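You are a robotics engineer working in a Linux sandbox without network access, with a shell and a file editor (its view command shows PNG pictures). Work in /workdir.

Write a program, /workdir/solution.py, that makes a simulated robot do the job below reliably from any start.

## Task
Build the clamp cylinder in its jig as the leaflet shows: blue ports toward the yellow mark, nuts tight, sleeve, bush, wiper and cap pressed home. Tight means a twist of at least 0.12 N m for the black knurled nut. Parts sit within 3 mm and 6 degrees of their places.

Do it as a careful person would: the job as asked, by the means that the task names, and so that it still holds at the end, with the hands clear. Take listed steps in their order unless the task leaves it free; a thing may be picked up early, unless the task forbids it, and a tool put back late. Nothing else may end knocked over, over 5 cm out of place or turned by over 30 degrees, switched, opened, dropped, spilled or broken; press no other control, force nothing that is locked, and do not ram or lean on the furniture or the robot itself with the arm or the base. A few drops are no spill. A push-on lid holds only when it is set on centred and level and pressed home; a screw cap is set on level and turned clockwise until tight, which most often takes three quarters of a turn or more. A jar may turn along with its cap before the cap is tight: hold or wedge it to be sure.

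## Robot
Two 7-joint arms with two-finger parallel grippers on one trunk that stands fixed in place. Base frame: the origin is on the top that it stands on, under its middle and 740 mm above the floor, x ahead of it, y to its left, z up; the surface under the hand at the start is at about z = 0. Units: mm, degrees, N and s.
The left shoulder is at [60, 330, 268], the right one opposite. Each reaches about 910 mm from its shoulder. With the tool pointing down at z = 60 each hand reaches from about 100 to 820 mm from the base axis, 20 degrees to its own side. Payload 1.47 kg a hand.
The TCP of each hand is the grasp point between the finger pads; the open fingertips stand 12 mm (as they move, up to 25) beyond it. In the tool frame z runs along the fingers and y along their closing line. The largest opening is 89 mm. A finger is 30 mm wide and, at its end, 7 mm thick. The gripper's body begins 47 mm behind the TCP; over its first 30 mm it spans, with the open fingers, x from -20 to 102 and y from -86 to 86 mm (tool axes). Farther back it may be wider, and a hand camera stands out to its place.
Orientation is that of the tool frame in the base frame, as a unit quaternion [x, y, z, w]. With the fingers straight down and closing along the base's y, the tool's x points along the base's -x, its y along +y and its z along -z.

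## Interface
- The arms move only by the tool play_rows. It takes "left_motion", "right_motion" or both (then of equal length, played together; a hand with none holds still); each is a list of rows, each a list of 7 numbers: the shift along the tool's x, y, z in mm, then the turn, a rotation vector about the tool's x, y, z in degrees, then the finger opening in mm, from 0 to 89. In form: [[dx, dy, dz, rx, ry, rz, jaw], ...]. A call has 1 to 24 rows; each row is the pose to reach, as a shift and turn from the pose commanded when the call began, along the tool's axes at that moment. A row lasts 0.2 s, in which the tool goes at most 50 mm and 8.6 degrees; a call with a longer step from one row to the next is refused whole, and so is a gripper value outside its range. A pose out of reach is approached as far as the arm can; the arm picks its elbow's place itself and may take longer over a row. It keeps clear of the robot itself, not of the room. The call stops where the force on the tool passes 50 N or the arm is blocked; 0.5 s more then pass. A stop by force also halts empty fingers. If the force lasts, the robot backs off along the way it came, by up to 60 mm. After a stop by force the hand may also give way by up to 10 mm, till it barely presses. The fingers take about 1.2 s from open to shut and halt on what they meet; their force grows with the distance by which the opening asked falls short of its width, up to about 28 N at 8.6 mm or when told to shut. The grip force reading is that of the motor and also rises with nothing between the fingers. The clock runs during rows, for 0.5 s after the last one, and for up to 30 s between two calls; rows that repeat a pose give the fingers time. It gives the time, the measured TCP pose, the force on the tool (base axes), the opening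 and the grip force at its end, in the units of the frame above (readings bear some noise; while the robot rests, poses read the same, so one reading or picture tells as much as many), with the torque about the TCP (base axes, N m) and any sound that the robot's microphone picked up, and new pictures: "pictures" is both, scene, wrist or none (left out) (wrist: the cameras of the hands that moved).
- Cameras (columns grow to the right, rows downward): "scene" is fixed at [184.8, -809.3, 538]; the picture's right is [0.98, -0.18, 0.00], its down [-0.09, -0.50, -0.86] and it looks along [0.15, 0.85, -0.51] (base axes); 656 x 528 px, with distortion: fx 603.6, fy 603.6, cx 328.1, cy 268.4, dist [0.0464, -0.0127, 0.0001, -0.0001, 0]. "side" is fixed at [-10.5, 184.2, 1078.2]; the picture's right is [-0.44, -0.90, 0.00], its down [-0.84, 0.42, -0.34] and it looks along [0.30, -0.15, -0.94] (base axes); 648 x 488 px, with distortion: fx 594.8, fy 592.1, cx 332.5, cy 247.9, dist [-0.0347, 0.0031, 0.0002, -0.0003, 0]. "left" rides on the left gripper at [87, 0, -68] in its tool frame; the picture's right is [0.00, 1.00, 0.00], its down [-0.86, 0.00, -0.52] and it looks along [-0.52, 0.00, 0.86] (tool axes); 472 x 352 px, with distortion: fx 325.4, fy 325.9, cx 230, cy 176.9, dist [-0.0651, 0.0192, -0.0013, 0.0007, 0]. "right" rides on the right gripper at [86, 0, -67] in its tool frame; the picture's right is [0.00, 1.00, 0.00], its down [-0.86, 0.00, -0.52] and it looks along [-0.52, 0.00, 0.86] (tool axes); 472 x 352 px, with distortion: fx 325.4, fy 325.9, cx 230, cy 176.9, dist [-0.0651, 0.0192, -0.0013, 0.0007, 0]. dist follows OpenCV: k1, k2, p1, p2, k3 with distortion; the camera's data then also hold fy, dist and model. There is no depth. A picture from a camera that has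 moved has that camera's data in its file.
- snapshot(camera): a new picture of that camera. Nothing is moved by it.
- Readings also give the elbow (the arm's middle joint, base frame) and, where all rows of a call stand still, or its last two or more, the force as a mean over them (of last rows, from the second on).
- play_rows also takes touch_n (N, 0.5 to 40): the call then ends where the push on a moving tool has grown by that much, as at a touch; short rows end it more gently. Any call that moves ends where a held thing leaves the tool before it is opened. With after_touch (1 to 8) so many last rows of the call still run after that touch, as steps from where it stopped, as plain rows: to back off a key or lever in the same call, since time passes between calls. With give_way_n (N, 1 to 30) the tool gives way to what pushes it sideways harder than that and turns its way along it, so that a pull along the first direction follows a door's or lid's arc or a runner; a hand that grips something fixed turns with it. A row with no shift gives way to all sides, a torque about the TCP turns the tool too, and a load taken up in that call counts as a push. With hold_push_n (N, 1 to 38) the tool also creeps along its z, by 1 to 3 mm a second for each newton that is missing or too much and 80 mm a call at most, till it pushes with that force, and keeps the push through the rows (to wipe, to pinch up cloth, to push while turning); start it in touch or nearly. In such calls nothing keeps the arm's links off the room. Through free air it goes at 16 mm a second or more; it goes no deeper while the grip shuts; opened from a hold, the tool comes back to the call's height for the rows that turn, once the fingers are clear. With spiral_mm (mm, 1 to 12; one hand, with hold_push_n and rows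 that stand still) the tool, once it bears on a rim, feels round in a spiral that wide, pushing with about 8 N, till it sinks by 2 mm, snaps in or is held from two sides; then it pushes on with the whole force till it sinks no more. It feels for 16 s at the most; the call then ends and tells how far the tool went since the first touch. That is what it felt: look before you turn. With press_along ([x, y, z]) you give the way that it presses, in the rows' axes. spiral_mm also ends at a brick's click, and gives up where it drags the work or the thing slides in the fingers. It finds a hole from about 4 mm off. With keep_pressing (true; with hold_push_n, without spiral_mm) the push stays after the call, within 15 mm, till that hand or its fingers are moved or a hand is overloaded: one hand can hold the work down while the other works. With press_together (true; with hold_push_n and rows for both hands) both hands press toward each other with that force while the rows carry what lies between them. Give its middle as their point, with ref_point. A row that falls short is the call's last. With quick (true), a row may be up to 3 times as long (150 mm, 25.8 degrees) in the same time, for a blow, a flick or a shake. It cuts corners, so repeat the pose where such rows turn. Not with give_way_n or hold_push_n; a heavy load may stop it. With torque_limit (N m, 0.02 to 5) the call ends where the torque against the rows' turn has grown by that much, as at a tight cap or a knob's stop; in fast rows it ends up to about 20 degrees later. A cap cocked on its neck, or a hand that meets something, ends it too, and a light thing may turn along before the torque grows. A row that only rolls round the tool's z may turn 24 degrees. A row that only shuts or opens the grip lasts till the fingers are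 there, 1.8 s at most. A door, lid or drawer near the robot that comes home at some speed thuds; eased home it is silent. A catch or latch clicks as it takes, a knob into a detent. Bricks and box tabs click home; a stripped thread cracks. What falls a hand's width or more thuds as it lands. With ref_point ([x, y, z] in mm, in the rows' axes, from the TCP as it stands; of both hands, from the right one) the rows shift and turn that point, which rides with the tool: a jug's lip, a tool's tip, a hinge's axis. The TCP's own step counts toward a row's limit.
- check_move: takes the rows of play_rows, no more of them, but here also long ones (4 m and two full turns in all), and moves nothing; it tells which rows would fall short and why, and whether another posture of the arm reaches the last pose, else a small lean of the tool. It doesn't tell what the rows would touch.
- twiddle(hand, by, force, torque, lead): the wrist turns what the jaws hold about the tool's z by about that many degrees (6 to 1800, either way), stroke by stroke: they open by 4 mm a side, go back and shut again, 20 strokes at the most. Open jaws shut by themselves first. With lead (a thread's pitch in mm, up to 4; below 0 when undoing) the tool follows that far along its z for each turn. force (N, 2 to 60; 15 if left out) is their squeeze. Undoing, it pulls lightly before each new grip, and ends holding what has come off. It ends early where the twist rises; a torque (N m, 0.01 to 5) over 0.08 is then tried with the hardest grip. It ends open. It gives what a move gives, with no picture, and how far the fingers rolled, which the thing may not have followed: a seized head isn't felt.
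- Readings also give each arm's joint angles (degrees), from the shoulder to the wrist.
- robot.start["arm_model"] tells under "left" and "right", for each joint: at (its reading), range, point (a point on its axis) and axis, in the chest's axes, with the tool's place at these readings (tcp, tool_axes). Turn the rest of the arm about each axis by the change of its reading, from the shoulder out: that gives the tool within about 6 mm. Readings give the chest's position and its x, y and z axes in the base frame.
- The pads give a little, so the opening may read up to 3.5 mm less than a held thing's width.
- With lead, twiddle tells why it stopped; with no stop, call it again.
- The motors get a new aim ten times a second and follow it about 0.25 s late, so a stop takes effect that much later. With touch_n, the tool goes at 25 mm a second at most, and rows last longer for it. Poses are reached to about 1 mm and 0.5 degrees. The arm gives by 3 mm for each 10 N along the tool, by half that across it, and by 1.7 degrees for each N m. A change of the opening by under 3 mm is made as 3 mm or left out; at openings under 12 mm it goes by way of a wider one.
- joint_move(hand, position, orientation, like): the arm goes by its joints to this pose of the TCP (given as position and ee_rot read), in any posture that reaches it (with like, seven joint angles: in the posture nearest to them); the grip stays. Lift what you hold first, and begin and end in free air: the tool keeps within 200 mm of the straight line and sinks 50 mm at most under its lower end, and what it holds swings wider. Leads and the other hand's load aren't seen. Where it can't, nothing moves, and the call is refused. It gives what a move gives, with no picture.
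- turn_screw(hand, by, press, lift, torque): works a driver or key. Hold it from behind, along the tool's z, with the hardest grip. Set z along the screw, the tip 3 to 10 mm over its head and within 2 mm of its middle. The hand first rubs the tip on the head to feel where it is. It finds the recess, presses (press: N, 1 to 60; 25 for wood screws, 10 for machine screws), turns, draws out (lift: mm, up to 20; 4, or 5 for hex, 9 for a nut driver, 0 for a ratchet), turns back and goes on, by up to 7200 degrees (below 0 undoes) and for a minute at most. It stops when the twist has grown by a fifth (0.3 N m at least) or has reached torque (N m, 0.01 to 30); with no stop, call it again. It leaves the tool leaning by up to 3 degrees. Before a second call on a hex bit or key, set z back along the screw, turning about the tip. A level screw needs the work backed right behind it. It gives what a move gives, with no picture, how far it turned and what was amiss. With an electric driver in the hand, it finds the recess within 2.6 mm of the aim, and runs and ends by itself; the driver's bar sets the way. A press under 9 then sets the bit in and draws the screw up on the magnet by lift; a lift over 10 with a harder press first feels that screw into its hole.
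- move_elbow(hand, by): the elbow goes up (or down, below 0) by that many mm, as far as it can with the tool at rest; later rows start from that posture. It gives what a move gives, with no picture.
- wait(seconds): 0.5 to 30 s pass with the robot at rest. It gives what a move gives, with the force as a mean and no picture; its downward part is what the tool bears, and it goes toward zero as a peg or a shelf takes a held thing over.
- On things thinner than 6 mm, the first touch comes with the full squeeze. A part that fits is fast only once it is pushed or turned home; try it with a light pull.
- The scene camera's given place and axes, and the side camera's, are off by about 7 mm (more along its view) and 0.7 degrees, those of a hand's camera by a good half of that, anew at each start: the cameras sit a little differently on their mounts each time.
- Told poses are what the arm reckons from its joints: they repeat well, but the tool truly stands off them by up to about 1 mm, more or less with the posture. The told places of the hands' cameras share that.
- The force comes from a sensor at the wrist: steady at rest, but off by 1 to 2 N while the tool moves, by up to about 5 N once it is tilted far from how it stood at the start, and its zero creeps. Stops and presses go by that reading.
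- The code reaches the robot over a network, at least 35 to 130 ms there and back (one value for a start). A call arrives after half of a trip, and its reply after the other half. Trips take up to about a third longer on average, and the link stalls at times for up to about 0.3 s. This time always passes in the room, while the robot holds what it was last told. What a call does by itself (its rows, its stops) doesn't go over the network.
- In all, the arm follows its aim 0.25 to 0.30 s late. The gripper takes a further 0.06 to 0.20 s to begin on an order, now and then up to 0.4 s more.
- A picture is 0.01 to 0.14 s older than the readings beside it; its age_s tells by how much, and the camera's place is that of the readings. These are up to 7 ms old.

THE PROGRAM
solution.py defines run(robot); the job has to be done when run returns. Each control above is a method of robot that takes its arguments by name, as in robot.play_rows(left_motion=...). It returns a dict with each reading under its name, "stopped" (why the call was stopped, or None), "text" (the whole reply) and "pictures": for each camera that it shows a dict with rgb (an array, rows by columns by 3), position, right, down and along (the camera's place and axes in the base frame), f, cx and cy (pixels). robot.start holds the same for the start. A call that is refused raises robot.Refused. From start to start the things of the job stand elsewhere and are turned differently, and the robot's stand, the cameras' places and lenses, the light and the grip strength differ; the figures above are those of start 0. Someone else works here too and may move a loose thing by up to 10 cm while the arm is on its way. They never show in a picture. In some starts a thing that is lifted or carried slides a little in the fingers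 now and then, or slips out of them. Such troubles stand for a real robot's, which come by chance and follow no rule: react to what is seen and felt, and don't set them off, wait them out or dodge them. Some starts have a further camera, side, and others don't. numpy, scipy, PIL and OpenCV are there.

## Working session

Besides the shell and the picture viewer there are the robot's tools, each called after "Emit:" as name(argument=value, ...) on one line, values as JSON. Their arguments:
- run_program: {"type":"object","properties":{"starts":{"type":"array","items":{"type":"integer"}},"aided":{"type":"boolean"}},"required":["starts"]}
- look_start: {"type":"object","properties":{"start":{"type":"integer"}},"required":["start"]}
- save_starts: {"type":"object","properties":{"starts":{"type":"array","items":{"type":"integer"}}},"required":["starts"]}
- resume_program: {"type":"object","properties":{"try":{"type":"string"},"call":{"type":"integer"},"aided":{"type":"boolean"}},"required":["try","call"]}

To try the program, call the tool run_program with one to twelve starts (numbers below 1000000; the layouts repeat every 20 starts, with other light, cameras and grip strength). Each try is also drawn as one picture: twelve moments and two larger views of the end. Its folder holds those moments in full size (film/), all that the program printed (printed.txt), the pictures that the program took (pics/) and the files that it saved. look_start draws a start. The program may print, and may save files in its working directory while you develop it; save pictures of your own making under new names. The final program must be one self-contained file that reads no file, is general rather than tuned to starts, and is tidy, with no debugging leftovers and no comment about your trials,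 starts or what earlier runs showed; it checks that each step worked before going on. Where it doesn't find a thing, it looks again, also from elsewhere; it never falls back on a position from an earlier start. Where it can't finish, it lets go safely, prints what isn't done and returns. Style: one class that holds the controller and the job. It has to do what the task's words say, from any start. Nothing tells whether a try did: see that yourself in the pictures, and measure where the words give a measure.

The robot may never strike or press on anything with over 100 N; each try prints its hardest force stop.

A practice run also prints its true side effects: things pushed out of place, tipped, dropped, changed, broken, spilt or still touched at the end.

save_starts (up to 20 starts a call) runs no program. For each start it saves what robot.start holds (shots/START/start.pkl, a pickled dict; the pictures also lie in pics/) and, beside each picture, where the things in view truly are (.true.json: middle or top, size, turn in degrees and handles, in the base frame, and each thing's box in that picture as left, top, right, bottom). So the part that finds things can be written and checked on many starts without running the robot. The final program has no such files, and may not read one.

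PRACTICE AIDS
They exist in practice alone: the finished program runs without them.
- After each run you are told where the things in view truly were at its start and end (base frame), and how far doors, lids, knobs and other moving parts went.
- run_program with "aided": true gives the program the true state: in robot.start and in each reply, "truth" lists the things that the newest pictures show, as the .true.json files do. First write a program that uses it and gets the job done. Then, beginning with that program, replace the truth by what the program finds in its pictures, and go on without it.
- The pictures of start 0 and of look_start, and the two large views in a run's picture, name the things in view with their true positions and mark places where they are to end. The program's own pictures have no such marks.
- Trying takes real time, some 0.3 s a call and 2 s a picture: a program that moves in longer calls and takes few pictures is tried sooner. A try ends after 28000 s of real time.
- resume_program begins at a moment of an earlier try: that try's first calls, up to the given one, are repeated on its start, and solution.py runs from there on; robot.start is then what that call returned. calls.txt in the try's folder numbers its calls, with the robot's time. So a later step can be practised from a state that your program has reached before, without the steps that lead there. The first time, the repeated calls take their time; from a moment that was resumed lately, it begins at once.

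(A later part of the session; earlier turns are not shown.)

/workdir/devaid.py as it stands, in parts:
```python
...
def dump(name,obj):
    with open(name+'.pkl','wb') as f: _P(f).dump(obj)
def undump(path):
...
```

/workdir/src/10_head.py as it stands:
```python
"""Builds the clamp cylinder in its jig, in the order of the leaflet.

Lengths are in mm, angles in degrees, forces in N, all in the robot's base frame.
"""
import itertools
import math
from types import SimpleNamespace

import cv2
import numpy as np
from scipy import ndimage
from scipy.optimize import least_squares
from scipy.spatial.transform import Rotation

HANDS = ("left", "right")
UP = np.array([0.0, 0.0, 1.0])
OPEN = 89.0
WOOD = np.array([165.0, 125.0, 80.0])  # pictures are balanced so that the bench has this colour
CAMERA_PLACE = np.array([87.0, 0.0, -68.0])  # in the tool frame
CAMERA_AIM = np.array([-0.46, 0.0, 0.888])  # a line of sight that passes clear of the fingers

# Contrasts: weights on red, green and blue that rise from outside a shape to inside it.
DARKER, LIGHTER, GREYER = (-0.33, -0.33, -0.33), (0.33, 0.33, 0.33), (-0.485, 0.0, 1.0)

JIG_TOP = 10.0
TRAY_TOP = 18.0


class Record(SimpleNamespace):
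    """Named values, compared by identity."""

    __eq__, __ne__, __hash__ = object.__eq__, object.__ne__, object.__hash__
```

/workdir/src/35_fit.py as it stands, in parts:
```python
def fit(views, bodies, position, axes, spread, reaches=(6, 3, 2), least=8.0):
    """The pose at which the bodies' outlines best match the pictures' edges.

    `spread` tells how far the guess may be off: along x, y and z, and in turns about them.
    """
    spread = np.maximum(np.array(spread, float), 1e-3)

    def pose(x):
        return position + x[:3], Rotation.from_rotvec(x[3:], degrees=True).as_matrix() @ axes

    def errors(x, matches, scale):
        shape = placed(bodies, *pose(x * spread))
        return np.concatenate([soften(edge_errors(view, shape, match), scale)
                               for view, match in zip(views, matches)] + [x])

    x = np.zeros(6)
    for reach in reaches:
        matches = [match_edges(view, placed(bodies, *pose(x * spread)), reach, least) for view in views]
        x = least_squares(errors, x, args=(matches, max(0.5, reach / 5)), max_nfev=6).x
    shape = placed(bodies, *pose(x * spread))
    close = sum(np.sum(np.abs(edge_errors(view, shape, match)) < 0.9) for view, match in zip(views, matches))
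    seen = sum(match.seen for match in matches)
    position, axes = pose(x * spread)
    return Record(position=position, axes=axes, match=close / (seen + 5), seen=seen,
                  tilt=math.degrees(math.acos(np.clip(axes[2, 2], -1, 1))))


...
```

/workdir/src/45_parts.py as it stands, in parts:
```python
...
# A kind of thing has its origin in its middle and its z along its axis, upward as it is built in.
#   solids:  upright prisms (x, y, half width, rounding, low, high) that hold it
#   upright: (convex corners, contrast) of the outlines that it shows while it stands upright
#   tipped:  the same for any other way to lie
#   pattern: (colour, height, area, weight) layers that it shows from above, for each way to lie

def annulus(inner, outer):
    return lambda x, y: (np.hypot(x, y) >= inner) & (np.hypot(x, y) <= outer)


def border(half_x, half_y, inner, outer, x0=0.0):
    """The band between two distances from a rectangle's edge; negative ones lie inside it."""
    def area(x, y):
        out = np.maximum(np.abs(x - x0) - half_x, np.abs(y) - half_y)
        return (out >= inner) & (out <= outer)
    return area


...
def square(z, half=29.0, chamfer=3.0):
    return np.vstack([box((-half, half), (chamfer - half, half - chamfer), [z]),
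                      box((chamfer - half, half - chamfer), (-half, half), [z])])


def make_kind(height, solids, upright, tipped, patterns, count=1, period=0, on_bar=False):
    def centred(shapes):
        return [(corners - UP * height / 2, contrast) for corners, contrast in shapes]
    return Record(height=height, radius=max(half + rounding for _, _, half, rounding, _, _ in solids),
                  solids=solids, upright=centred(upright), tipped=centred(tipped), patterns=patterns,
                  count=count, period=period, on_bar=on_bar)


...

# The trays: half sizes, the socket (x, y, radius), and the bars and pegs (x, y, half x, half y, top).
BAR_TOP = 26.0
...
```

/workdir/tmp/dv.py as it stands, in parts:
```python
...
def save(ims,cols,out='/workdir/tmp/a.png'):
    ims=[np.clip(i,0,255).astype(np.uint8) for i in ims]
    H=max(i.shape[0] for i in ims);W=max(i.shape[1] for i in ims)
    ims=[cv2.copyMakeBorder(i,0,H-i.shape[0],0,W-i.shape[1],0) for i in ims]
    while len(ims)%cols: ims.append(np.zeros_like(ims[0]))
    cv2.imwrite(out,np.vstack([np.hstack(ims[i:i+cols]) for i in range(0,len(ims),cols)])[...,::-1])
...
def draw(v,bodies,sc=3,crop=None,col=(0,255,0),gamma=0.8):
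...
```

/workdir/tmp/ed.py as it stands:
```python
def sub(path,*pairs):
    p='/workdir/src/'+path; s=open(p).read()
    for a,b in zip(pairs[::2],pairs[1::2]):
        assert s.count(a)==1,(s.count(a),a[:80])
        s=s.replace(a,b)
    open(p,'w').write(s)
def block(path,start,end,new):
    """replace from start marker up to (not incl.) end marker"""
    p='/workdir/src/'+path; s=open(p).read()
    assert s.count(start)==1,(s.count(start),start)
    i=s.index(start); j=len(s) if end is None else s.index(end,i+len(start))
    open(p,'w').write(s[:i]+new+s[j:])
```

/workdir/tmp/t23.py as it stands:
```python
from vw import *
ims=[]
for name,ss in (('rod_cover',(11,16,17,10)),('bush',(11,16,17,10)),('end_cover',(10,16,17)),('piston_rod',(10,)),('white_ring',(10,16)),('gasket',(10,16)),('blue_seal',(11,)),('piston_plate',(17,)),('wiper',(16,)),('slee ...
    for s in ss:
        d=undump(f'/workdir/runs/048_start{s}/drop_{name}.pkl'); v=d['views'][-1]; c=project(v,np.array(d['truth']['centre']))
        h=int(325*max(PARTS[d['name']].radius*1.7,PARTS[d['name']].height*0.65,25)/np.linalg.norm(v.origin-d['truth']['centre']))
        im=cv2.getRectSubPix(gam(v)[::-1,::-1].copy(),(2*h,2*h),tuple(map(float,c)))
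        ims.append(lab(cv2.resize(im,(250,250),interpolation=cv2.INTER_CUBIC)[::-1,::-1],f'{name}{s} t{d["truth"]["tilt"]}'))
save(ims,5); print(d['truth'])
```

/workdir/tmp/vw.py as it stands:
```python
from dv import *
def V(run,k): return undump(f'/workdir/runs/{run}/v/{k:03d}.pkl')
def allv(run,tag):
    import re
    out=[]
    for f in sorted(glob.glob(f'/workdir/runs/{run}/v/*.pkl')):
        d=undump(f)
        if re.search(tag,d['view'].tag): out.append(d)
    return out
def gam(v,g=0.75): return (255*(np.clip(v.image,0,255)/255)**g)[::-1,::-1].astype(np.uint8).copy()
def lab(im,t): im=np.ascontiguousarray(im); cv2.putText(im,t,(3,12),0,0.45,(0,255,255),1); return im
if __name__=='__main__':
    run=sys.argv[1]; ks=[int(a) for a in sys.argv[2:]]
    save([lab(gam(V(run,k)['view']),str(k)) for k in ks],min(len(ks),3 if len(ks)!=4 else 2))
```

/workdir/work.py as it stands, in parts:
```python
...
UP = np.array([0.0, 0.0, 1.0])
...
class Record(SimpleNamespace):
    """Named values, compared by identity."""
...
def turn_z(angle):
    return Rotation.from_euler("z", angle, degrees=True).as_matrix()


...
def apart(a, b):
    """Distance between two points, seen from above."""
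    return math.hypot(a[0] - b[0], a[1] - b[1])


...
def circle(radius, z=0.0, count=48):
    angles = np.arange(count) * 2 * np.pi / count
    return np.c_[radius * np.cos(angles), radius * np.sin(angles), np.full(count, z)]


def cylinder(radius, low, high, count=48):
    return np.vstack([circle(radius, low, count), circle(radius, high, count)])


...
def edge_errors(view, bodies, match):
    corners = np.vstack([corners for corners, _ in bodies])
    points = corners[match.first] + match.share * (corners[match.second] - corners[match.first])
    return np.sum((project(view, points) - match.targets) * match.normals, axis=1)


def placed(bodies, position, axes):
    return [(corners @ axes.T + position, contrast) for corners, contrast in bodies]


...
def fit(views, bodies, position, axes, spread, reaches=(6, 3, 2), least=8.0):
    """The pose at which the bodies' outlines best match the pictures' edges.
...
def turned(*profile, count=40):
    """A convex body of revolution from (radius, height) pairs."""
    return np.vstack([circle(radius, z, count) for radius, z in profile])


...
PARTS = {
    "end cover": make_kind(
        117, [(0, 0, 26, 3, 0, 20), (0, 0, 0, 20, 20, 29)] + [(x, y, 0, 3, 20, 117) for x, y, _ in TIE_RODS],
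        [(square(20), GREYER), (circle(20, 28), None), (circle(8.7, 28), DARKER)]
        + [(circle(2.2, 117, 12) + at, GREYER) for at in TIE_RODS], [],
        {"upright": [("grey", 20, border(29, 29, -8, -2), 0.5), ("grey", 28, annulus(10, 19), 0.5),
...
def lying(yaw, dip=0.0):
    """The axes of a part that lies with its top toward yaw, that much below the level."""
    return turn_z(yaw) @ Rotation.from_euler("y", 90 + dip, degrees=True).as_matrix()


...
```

View /workdir/tmp/a.png

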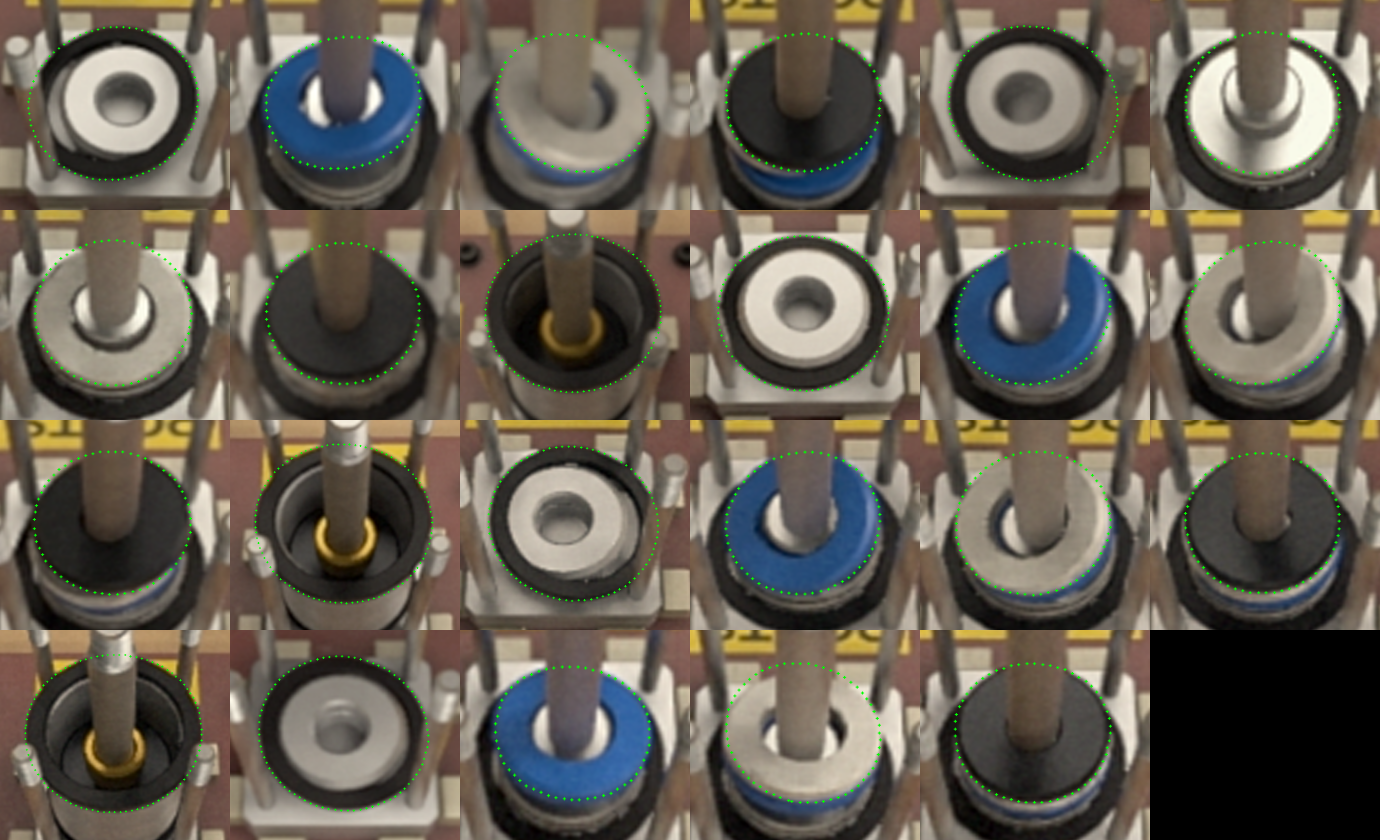

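```bash
cd /workdir/tmp; ls ../runs/048_start16/ | head -30; sed -i "s/('white_ring',(10,16))/('white_ring',(10,17))/" t23.py; python3 t23.py
```

```text
calls.txt
cp_36.pkl
drop_barrel.pkl
drop_blue_seal.pkl
drop_bush.pkl
drop_cap.pkl
drop_end_cover.pkl
drop_gasket.pkl
drop_nut.pkl
drop_piston_plate.pkl
drop_piston_rod.pkl
drop_rod_cover.pkl
drop_sleeve.pkl
drop_wiper.pkl
film
film.png
log.txt
pics
printed.txt
solution.py
v
views.pkl
{'name': 'brass cushion sleeve', 'centre': [490.0, -69.0, 7.0], 'size': [20.0, 20.0, 14.0], 'yaw': 140.0, 'tilt': 180, 'foot_top_z': [0.0, 14.0]}
```

View /workdir/tmp/a.png

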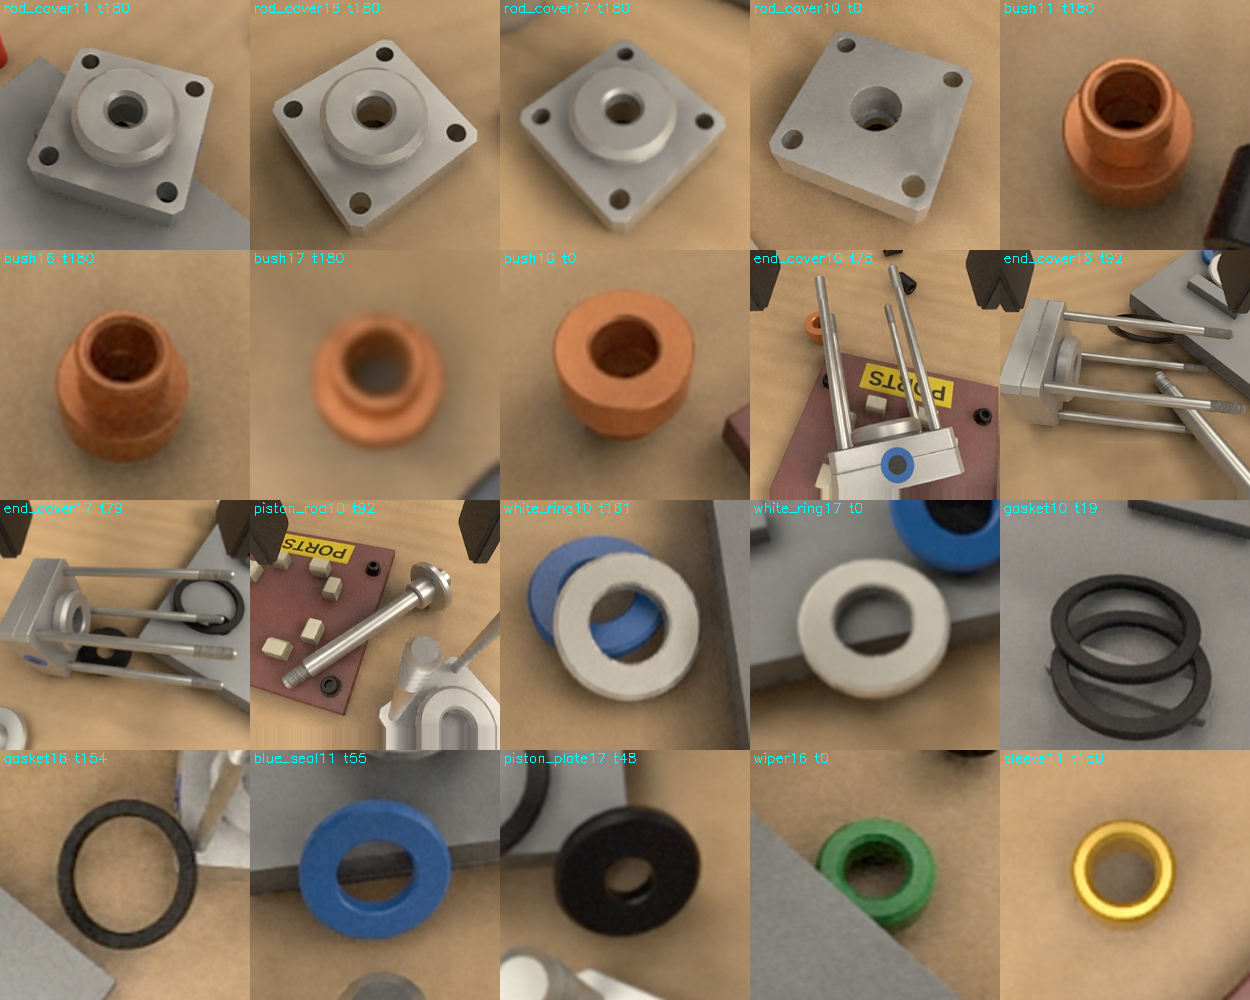

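```bash
cd /workdir/tmp; cat > t24.py <<'E'
from vw import *
D=[]
for run in ('042_start0','042_start2'):
    for d in allv(run,'pick$|pick/look_at'):
        v=d['view']; P=[p for p in d['loose'] if p.name=='piston rod' and abs(p.axes[2,2])<0.8 and apart(p.position,v.tool[0])<120]
        if P and not d['held'] and any(t['name']=='piston rod' for t in v.truth): D.append((v,P[0],[t for t in v.truth if t['name']=='piston rod'][0]))
d=undump('/workdir/runs/048_start10/drop_piston_rod.pkl')
for v in d['views'][-2:]: D.append((v,Record(name='piston rod',position=np.array(d['truth']['centre']),axes=None),d['truth']))
dump('/workdir/data/rods',D); print(len(D))
ims=[]
for v,p,t in D[:]:
    c=np.array(t['centre'])
    f=max((fit([v],PARTS['piston rod'].tipped,c,lying(y,t['tilt']-90),(1,1,0.5,2,2,5),(9,5,3,2)) for y in range(0,360,12)),key=lambda f:f.match*min(f.seen,100))
    print(v.k,round(f.match,2),f.seen,f.position-c,t['tilt'],t['centre'],round(np.linalg.norm(v.origin-c)))
    im=draw(v,placed(PARTS['piston rod'].tipped,f.position,f.axes),3,15); ims.append(cv2.resize(im,None,fx=min(1,440/max(im.shape)),fy=min(1,440/max(im.shape)),interpolation=cv2.INTER_AREA))
save(ims[::max(1,len(ims)//6)][:6],3)
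E
python3 t24.py
```

```text
14
70 0.28 167 [-1.27 -0.64  0.08] 97 [589.0, 384.0, 13.0] 243
73 0.6 190 [-0.37  0.83 -0.05] 97 [589.0, 384.0, 13.0] 210
76 0.5 170 [-0.93  0.3   0.07] 97 [589.0, 384.0, 13.0] 250
77 0.48 156 [-1.01  0.07  0.01] 97 [589.0, 384.0, 13.0] 195
80 0.36 109 [-0.79 -1.62 -0.06] 97 [589.0, 384.0, 13.0] 247
81 0.67 130 [-0.67  0.35 -0.01] 97 [589.0, 384.0, 13.0] 192
84 0.65 190 [-0.75  1.07  0.1 ] 97 [589.0, 384.0, 13.0] 210
85 0.6 220 [-1.91  0.17  0.08] 97 [589.0, 384.0, 13.0] 128
87 0.44 167 [-0.56  1.47 -0.07] 98 [656.0, 449.0, 13.0] 204
88 0.58 229 [-0.29  1.42  0.27] 98 [656.0, 449.0, 13.0] 156
34 0.37 179 [-2.79 -1.7   0.13] 97 [620.0, 104.0, 13.0] 228
35 0.27 208 [-2.74 -1.78  0.52] 97 [620.0, 104.0, 13.0] 183
29 0.4 167 [-2.83  0.99  0.12] 92 [404.0, 73.0, 18.0] 238
30 0.44 267 [-1.22  0.02  0.08] 92 [404.0, 73.0, 18.0] 146
```

View /workdir/tmp/a.png

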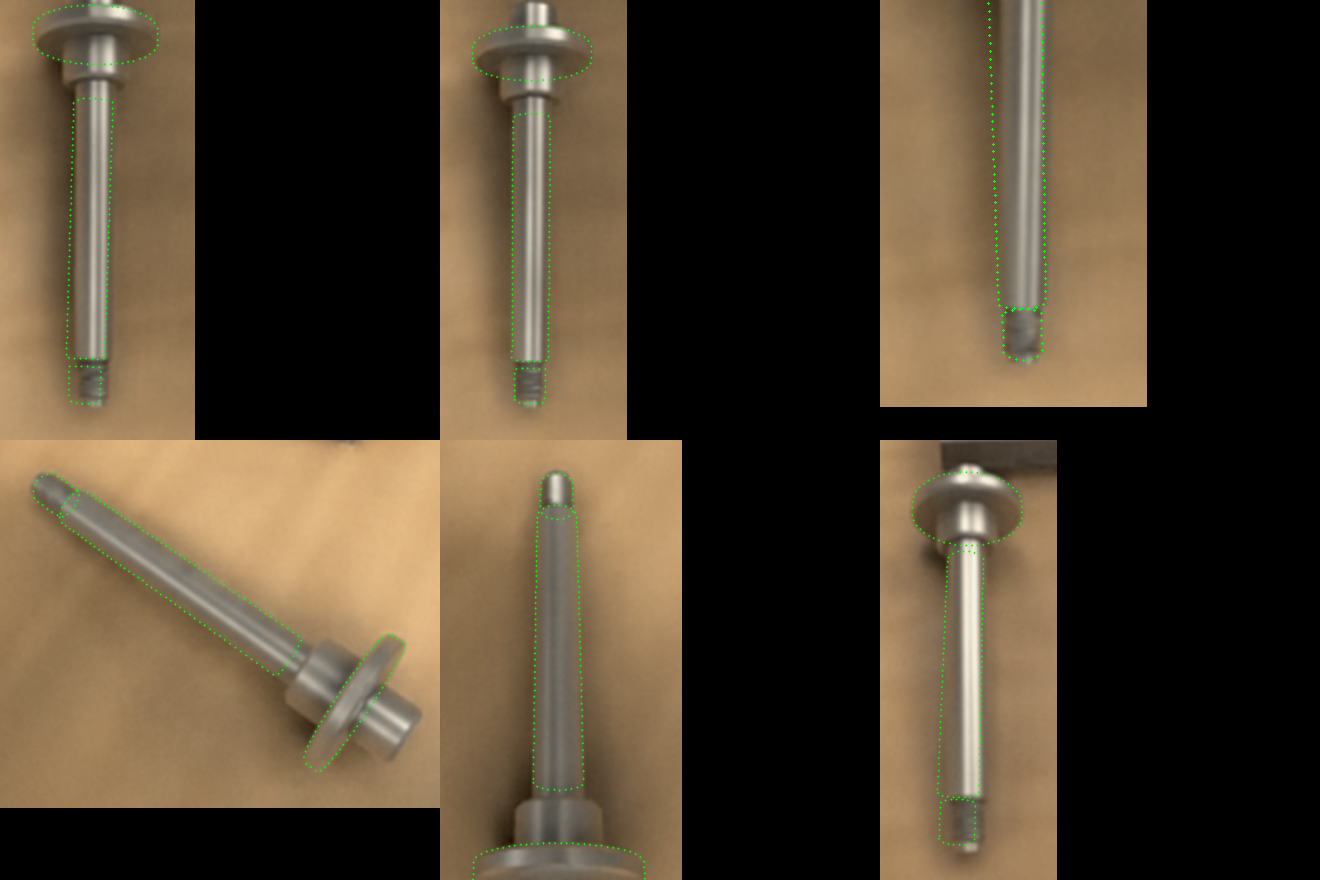

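```bash
cd /workdir/tmp; cat > t24.py <<'E'
from vw import *
D=undump('/workdir/data/rods.pkl')
rng=np.random.default_rng(0)
for N in (None,(-1,0,1),(-0.85,0,1),(-0.7,0,0.7)):
  B=[(turned((19,12),(19,17)),N),(turned((5,116),(5,126),(4,127)),N),(turned((6,30),(6,114)),N),(turned((7,0),(8,1),(8,8)),N)]
  B=[(c-UP*63.5,n) for c,n in B]; M=[];E=[]
  for v,p,t in D:
    c=np.array(t['centre'])
    f=max((fit([v],B,c,lying(y,t['tilt']-90),(1,1,0.5,2,2,5),(9,5,3,2)) for y in range(0,360,12)),key=lambda f:f.match*min(f.seen,100))
    G=[fit([v],B,c+rng.normal(0,2.5,3)*[1,1,0],turn_z(rng.normal(0,2))@f.axes,(3,3,.7,3,3,10),(8,4,2)) for _ in range(4)]
    M.append(np.mean([g.match for g in G])); E.append(np.mean([np.linalg.norm(g.position-c) for g in G]))
  print(N,np.round(M,2),np.round(E,1))
E
python3 t24.py
```

```text
None [0.36 0.61 0.36 0.27 0.35 0.32 0.44 0.38 0.35 0.59 0.25 0.3  0.31 0.27] [2.4 0.8 2.5 3.9 3.4 3.  3.2 2.5 2.1 2.8 3.3 4.5 4.7 2.8]
(-1, 0, 1) [0.25 0.34 0.3  0.27 0.44 0.43 0.36 0.22 0.28 0.21 0.29 0.2  0.27 0.16] [1.  1.  0.5 2.2 0.6 0.4 1.1 1.2 3.6 1.7 1.3 3.5 1.4 1.8]
(-0.85, 0, 1) [0.28 0.35 0.29 0.27 0.38 0.38 0.3  0.28 0.29 0.23 0.27 0.2  0.32 0.29] [1.1 1.  1.6 1.9 1.  0.4 1.6 1.9 3.1 2.8 2.8 2.4 1.7 2.1]
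(-0.7, 0, 0.7) [0.16 0.36 0.16 0.08 0.37 0.21 0.32 0.18 0.11 0.11 0.05 0.09 0.2  0.14] [0.4 1.  0.4 0.4 0.2 0.8 2.2 1.7 2.6 3.3 1.5 1.9 1.5 1.8]
```

```bash
cd /workdir/tmp; sed -i 's/for N in .*/for N in ((-1.5,0,1.5),(-2,0,2),(-3,0,3),(-1.8,0,2),(-1,-1.5,2.5)):/' t24.py; python3 t24.py
```

```text
(-1.5, 0, 1.5) [0.3  0.38 0.23 0.26 0.42 0.29 0.33 0.3  0.33 0.31 0.25 0.27 0.35 0.18] [1.  0.7 1.6 1.1 2.1 1.8 0.9 0.9 2.1 1.6 1.  2.2 1.2 2.7]
(-2, 0, 2) [0.32 0.32 0.29 0.29 0.36 0.24 0.33 0.29 0.42 0.31 0.27 0.22 0.34 0.21] [2.3 0.8 1.5 1.  1.7 1.7 0.6 1.8 3.5 1.8 2.8 3.6 2.5 2.5]
(-3, 0, 3) [0.33 0.33 0.32 0.19 0.41 0.2  0.31 0.3  0.38 0.27 0.32 0.24 0.37 0.34] [2.1 0.5 0.9 1.7 1.3 2.  0.7 2.3 2.5 3.  3.5 2.1 2.1 2.7]
(-1.8, 0, 2) [0.3  0.39 0.26 0.19 0.34 0.31 0.31 0.32 0.35 0.27 0.33 0.18 0.59 0.42] [0.4 0.5 0.8 3.2 2.2 3.6 1.5 1.2 2.  2.3 1.1 2.1 1.  2.7]
(-1, -1.5, 2.5) [0.3  0.45 0.33 0.23 0.46 0.31 0.37 0.3  0.34 0.21 0.23 0.2  0.25 0.21] [1.2 0.6 1.  3.1 4.1 0.6 0.7 1.  2.6 3.9 3.  3.2 1.1 3.1]
```

```bash
cd /workdir; cp -r src data/src_ctx6; cat tmp/ed.py; cat tmp/t9.py; cd tmp; cat > p1.py <<'E'
from ed import *
F='35_fit.py'
sub(F,'''def fit(views, bodies, position, axes, spread, reaches=(6, 3, 2), least=8.0):''','''def fit(views, bodies, position, axes, spread, reaches=(6, 3, 2), least=8.0, tolerance=0.9):''',
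 '''    close = sum(np.sum(np.abs(edge_errors(view, shape, match)) < 0.9) for view, match in zip(views, matches))''',
 '''    close = sum(np.sum(np.abs(edge_errors(view, shape, match)) < tolerance) for view, match in zip(views, matches))''')
sub('10_head.py','''DARKER, LIGHTER, GREYER = (-0.33, -0.33, -0.33), (0.33, 0.33, 0.33), (-0.485, 0.0, 1.0)''',
 '''DARKER, GREYER, PALER = (-0.33, -0.33, -0.33), (-0.485, 0.0, 1.0), (-1.3, 0.0, 1.3)''',
 '''OPEN = 89.0''','''FLIP = np.diag([1.0, -1.0, -1.0])  # turns a part end over end
OPEN = 89.0''')
F='45_parts.py'
sub(F,'''#   upright: (convex corners, contrast) of the outlines that it shows while it stands upright
#   tipped:  the same for any other way to lie
#   pattern: (colour, height, area, weight) layers that it shows from above, for each way to lie
''','''#   outlines: (convex corners, contrast) that it shows upright (1), lying (0) and upside down (-1)
#   patterns: (colour, height, area, weight) layers that it shows from above, for each way to lie
#   side:     the height of its middle while it lies, and how far its top then dips
''','''#   solids:  upright''','''#   solids:   upright''')
block(F,'def make_kind(','# The trays: half sizes','''def make_kind(height, solids, outlines, patterns, count=1, period=0, side=None, is_ring=False):
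    radius = max(half + rounding for _, _, half, rounding, _, _ in solids)
    outlines = {lie: [(corners - UP * height / 2, contrast) for corners, contrast in shapes]
                for lie, shapes in outlines.items()}
    return Record(height=height, radius=radius, solids=solids, outlines=outlines, patterns=patterns,
                  count=count, period=period, side=side or (radius, 0), is_ring=is_ring)


def ring_kind(colour, contrast, radius, bore, profile, count=1):
    height = profile[-1][1]
    pattern = [(colour, height + 6, annulus(bore + 0.5, radius - 0.5), 1),
               (colour, height + 6, annulus(radius + 3, radius + 7), -1),
               (colour, height + 6, annulus(0, max(bore - 3, 2)), -0.4)]
    body = [(turned(*profile), contrast)]
    return make_kind(height, [(0, 0, 0, radius, 0, height)], {1: body, 0: body}, {"upright": pattern}, count,
                     is_ring=True)


def plug_kind(colour, contrast, profile, bore, count=1, stands_on_head=False):
    radius, height = max(r for r, _ in profile), profile[-1][1]
    pattern = [(colour, 0.7 * height, annulus(bore, radius), 1),
               (colour, 0.7 * height, annulus(radius + 6, radius + 10), -1)]
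    body = [(turned(*profile), contrast)]
    outlines = {1: body + [(circle(bore, height), DARKER)] * bool(bore), 0: body}
    if stands_on_head:
        outlines[-1] = body + [(circle(bore, 0), DARKER)]
    return make_kind(height, [(0, 0, 0, radius, 0, height)], outlines, {"either": pattern}, count)


def slab_pattern(z, half_x, half_y, x0=0.0):
    return [("grey", z, border(half_x, half_y, -99, -1, x0), 0.9), ("grey", z, border(half_x, half_y, 8, 16, x0), -0.8)]


TIE_RODS = np.array([[22.0, 22, 0], [-22, -22, 0], [22, -22, 0], [-22, 22, 0]])
PARTS = {
    "end cover": make_kind(
        117, [(0, 0, 26, 3, 0, 20), (0, 0, 0, 20, 20, 29)] + [(x, y, 0, 3, 20, 117) for x, y, _ in TIE_RODS],
        {1: [(square(20), GREYER), (circle(20, 28), None), (circle(8.7, 28), DARKER)]
         + [(circle(2.2, 117, 12) + at, GREYER) for at in TIE_RODS],
         0: [(np.vstack([square(0), square(20)]), PALER)] + [(cylinder(2.7, 26, 117, 8) + at, PALER) for at in TIE_RODS]},
        {"upright": [("grey", 20, border(29, 29, -8, -2), 0.5), ("grey", 28, annulus(10, 19), 0.5),
                     ("grey", 20, border(29, 29, 4, 10), -0.8), ("shadow", 27, at_tie_rods, -0.5)],
         "fallen": slab_pattern(45, 10, 29, -48) + [("grey", 49, lambda x, y: border(40, 1.5, -9, 0, 15)(x, abs(y) - 22), 0.4)]},
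        period=90, side=(27, 2.5)),
    "rod cover": make_kind(
        27, [(0, 0, 26, 3, 0, 27)],
        {1: [(square(27), GREYER), (circle(9.2, 27), DARKER)] + [(circle(3.7, 27, 16) + at, DARKER) for at in TIE_RODS],
         0: [(np.vstack([square(9), square(27)]), GREYER)],
         -1: [(square(9), GREYER), (circle(6.7, 0), DARKER)] + [(circle(3.7, 9, 16) + at, DARKER) for at in TIE_RODS]},
        {"upright": [("grey", 27, border(29, 29, -16, -2), 0.8), ("grey", 27, border(29, 29, 4, 10), -0.8),
                     ("shadow", 27, at_tie_rods, 0.4)],
         "fallen": slab_pattern(45, 9, 29, 4.5)}, period=90),
    "barrel": make_kind(
        56, [(0, 0, 0, 23.5, 0, 56)],
        {1: [(circle(23.5, 56), GREYER), (circle(20.8, 56), DARKER)], 0: [(cylinder(23.5, 0, 56), GREYER)]},
        {"upright": [("grey", 56, annulus(20.5, 23.5), 1.2), ("grey", 56, annulus(27, 31), -0.6),
                     ("grey", 56, annulus(0, 17), -0.6)],
         "fallen": slab_pattern(30, 28, 22)}),
    "blue seal": ring_kind("blue", (-0.7, 0, 0.7), 19.5, 10.5, [(19, 0), (19.4, 3), (19, 6)]),
    "white ring": ring_kind("white", (0, 0.3, 0.7), 19.5, 10.5, [(19.4, 0), (19.4, 6)]),
    "gasket": ring_kind("dark", DARKER, 26, 20.5, [(25.8, 0), (26, 2), (25.8, 4)], count=2),
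    "piston plate": ring_kind("dark", DARKER, 19, 6.5, [(18.6, 0), (18.6, 6)]),
    "wiper": ring_kind("green", (-0.6, 1, -0.4), 11.5, 6, [(9, 0), (11.4, 4.5), (11.4, 6.5), (10, 8)]),
    "piston rod": make_kind(
        127, [(0, 0, 0, 19.5, 12, 17), (0, 0, 0, 10, 0, 29), (0, 0, 0, 6, 29, 127)],
        {1: [(circle(18.8, 17), GREYER), (circle(4.2, 127), GREYER)],
         0: [(cylinder(19, 12, 17), PALER), (cylinder(5, 116, 127), PALER), (cylinder(6, 30, 114), PALER),
             (cylinder(8, 0, 8), PALER)]},
        {"upright": [("grey", 17, annulus(12, 18.5), 0.7), ("grey", 127, annulus(0, 4), 0.5),
                     ("grey", 17, annulus(23, 28), -0.7), ("grey", 127, annulus(11, 16), -0.3)],
         "lying": [("grey", 17, border(50, 3, -9, 0, 10), 0.8), ("grey", 17, border(3, 14, -9, 0, -47), 0.4),
                   ("grey", 17, border(56, 6, 4, 10, 7), -0.8)]}, side=(13, 7)),
    "bush": plug_kind("bronze", (0.8, -0.8, -0.2), [(9, 0), (13, 12), (13, 23)], 6.5, stands_on_head=True),
    "cap": plug_kind("red", (0.5, -1, 0.3), [(7.8, 0), (7.8, 17), (6.8, 18)], 0),
    "sleeve": plug_kind("brass", (0.1, 0.2, -1), [(9.7, 0), (10.1, 1), (10.1, 13), (9.7, 14)], 6.8),
    "nut": plug_kind("dark", DARKER, [(7.2, 0), (7.8, 0.7), (7.8, 19.3), (7.2, 20)], 0, count=4),
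}
PARTS["white ring"].outlines[1] = [(circle(19.4, 3), (0, 0.3, 0.7))]

''')
E
cat ed.py >/dev/null
```

```text
def sub(path,*pairs):
    p='/workdir/src/'+path; s=open(p).read()
    for a,b in zip(pairs[::2],pairs[1::2]):
        assert s.count(a)==1,(s.count(a),a[:80])
        s=s.replace(a,b)
    open(p,'w').write(s)
def block(path,start,end,new):
    """replace from start marker up to (not incl.) end marker"""
    p='/workdir/src/'+path; s=open(p).read()
    assert s.count(start)==1,(s.count(start),start)
    i=s.index(start); j=len(s) if end is None else s.index(end,i+len(start))
    open(p,'w').write(s[:i]+new+s[j:])
from dv import *
import time,sys
NAME=TNAME
BASES=[prism((60,y),0,0,0,68,0,330) for y in(-330,330)]+[prism((20,0),0,0,0,58,0,300)]
def run(s):
    d=sv(s); t0=time.time()
    F=find_furniture(d['views'],d['jig']); t1=time.time()
    parts=find_parts(d['views'],{n:k.count for n,k in PARTS.items()},F,BASES)
    out=f'{s} t {t1-t0:.0f}+{time.time()-t1:.0f} n{len(parts)}'
    for n,k in PARTS.items():
        T=[t for t in d['things'] if NAME[t['name']]==n]; got=[p for p in parts if p.name==n]
        errs=[min([np.linalg.norm(p.position-t['centre']) for p in got]+[999]) for t in T]
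        tl=[min(got,key=lambda p:np.linalg.norm(p.position-t['centre'])).tilt for t in T] if got else []
        bad=any((a>45)!=(45<t['tilt']<135) for a,t in zip(tl,T))
        lo=min([p.quality for p in got]+[9])
        if max(errs+[0])>2.5 or bad or lo<0.95: out+=f' |{n} {max(errs+[0]):.1f}{"T!" if bad else ""} q{lo:.2f}'
    dump(f'/workdir/data/inv{s}',(F,parts))
    return out
if __name__=='__main__':
    from multiprocessing import Pool
    cv2.setNumThreads(1)
    with Pool(2) as P:
        for o in P.imap(run,[int(a) for a in sys.argv[1:]] or range(20,40)): print(o,flush=True)
```

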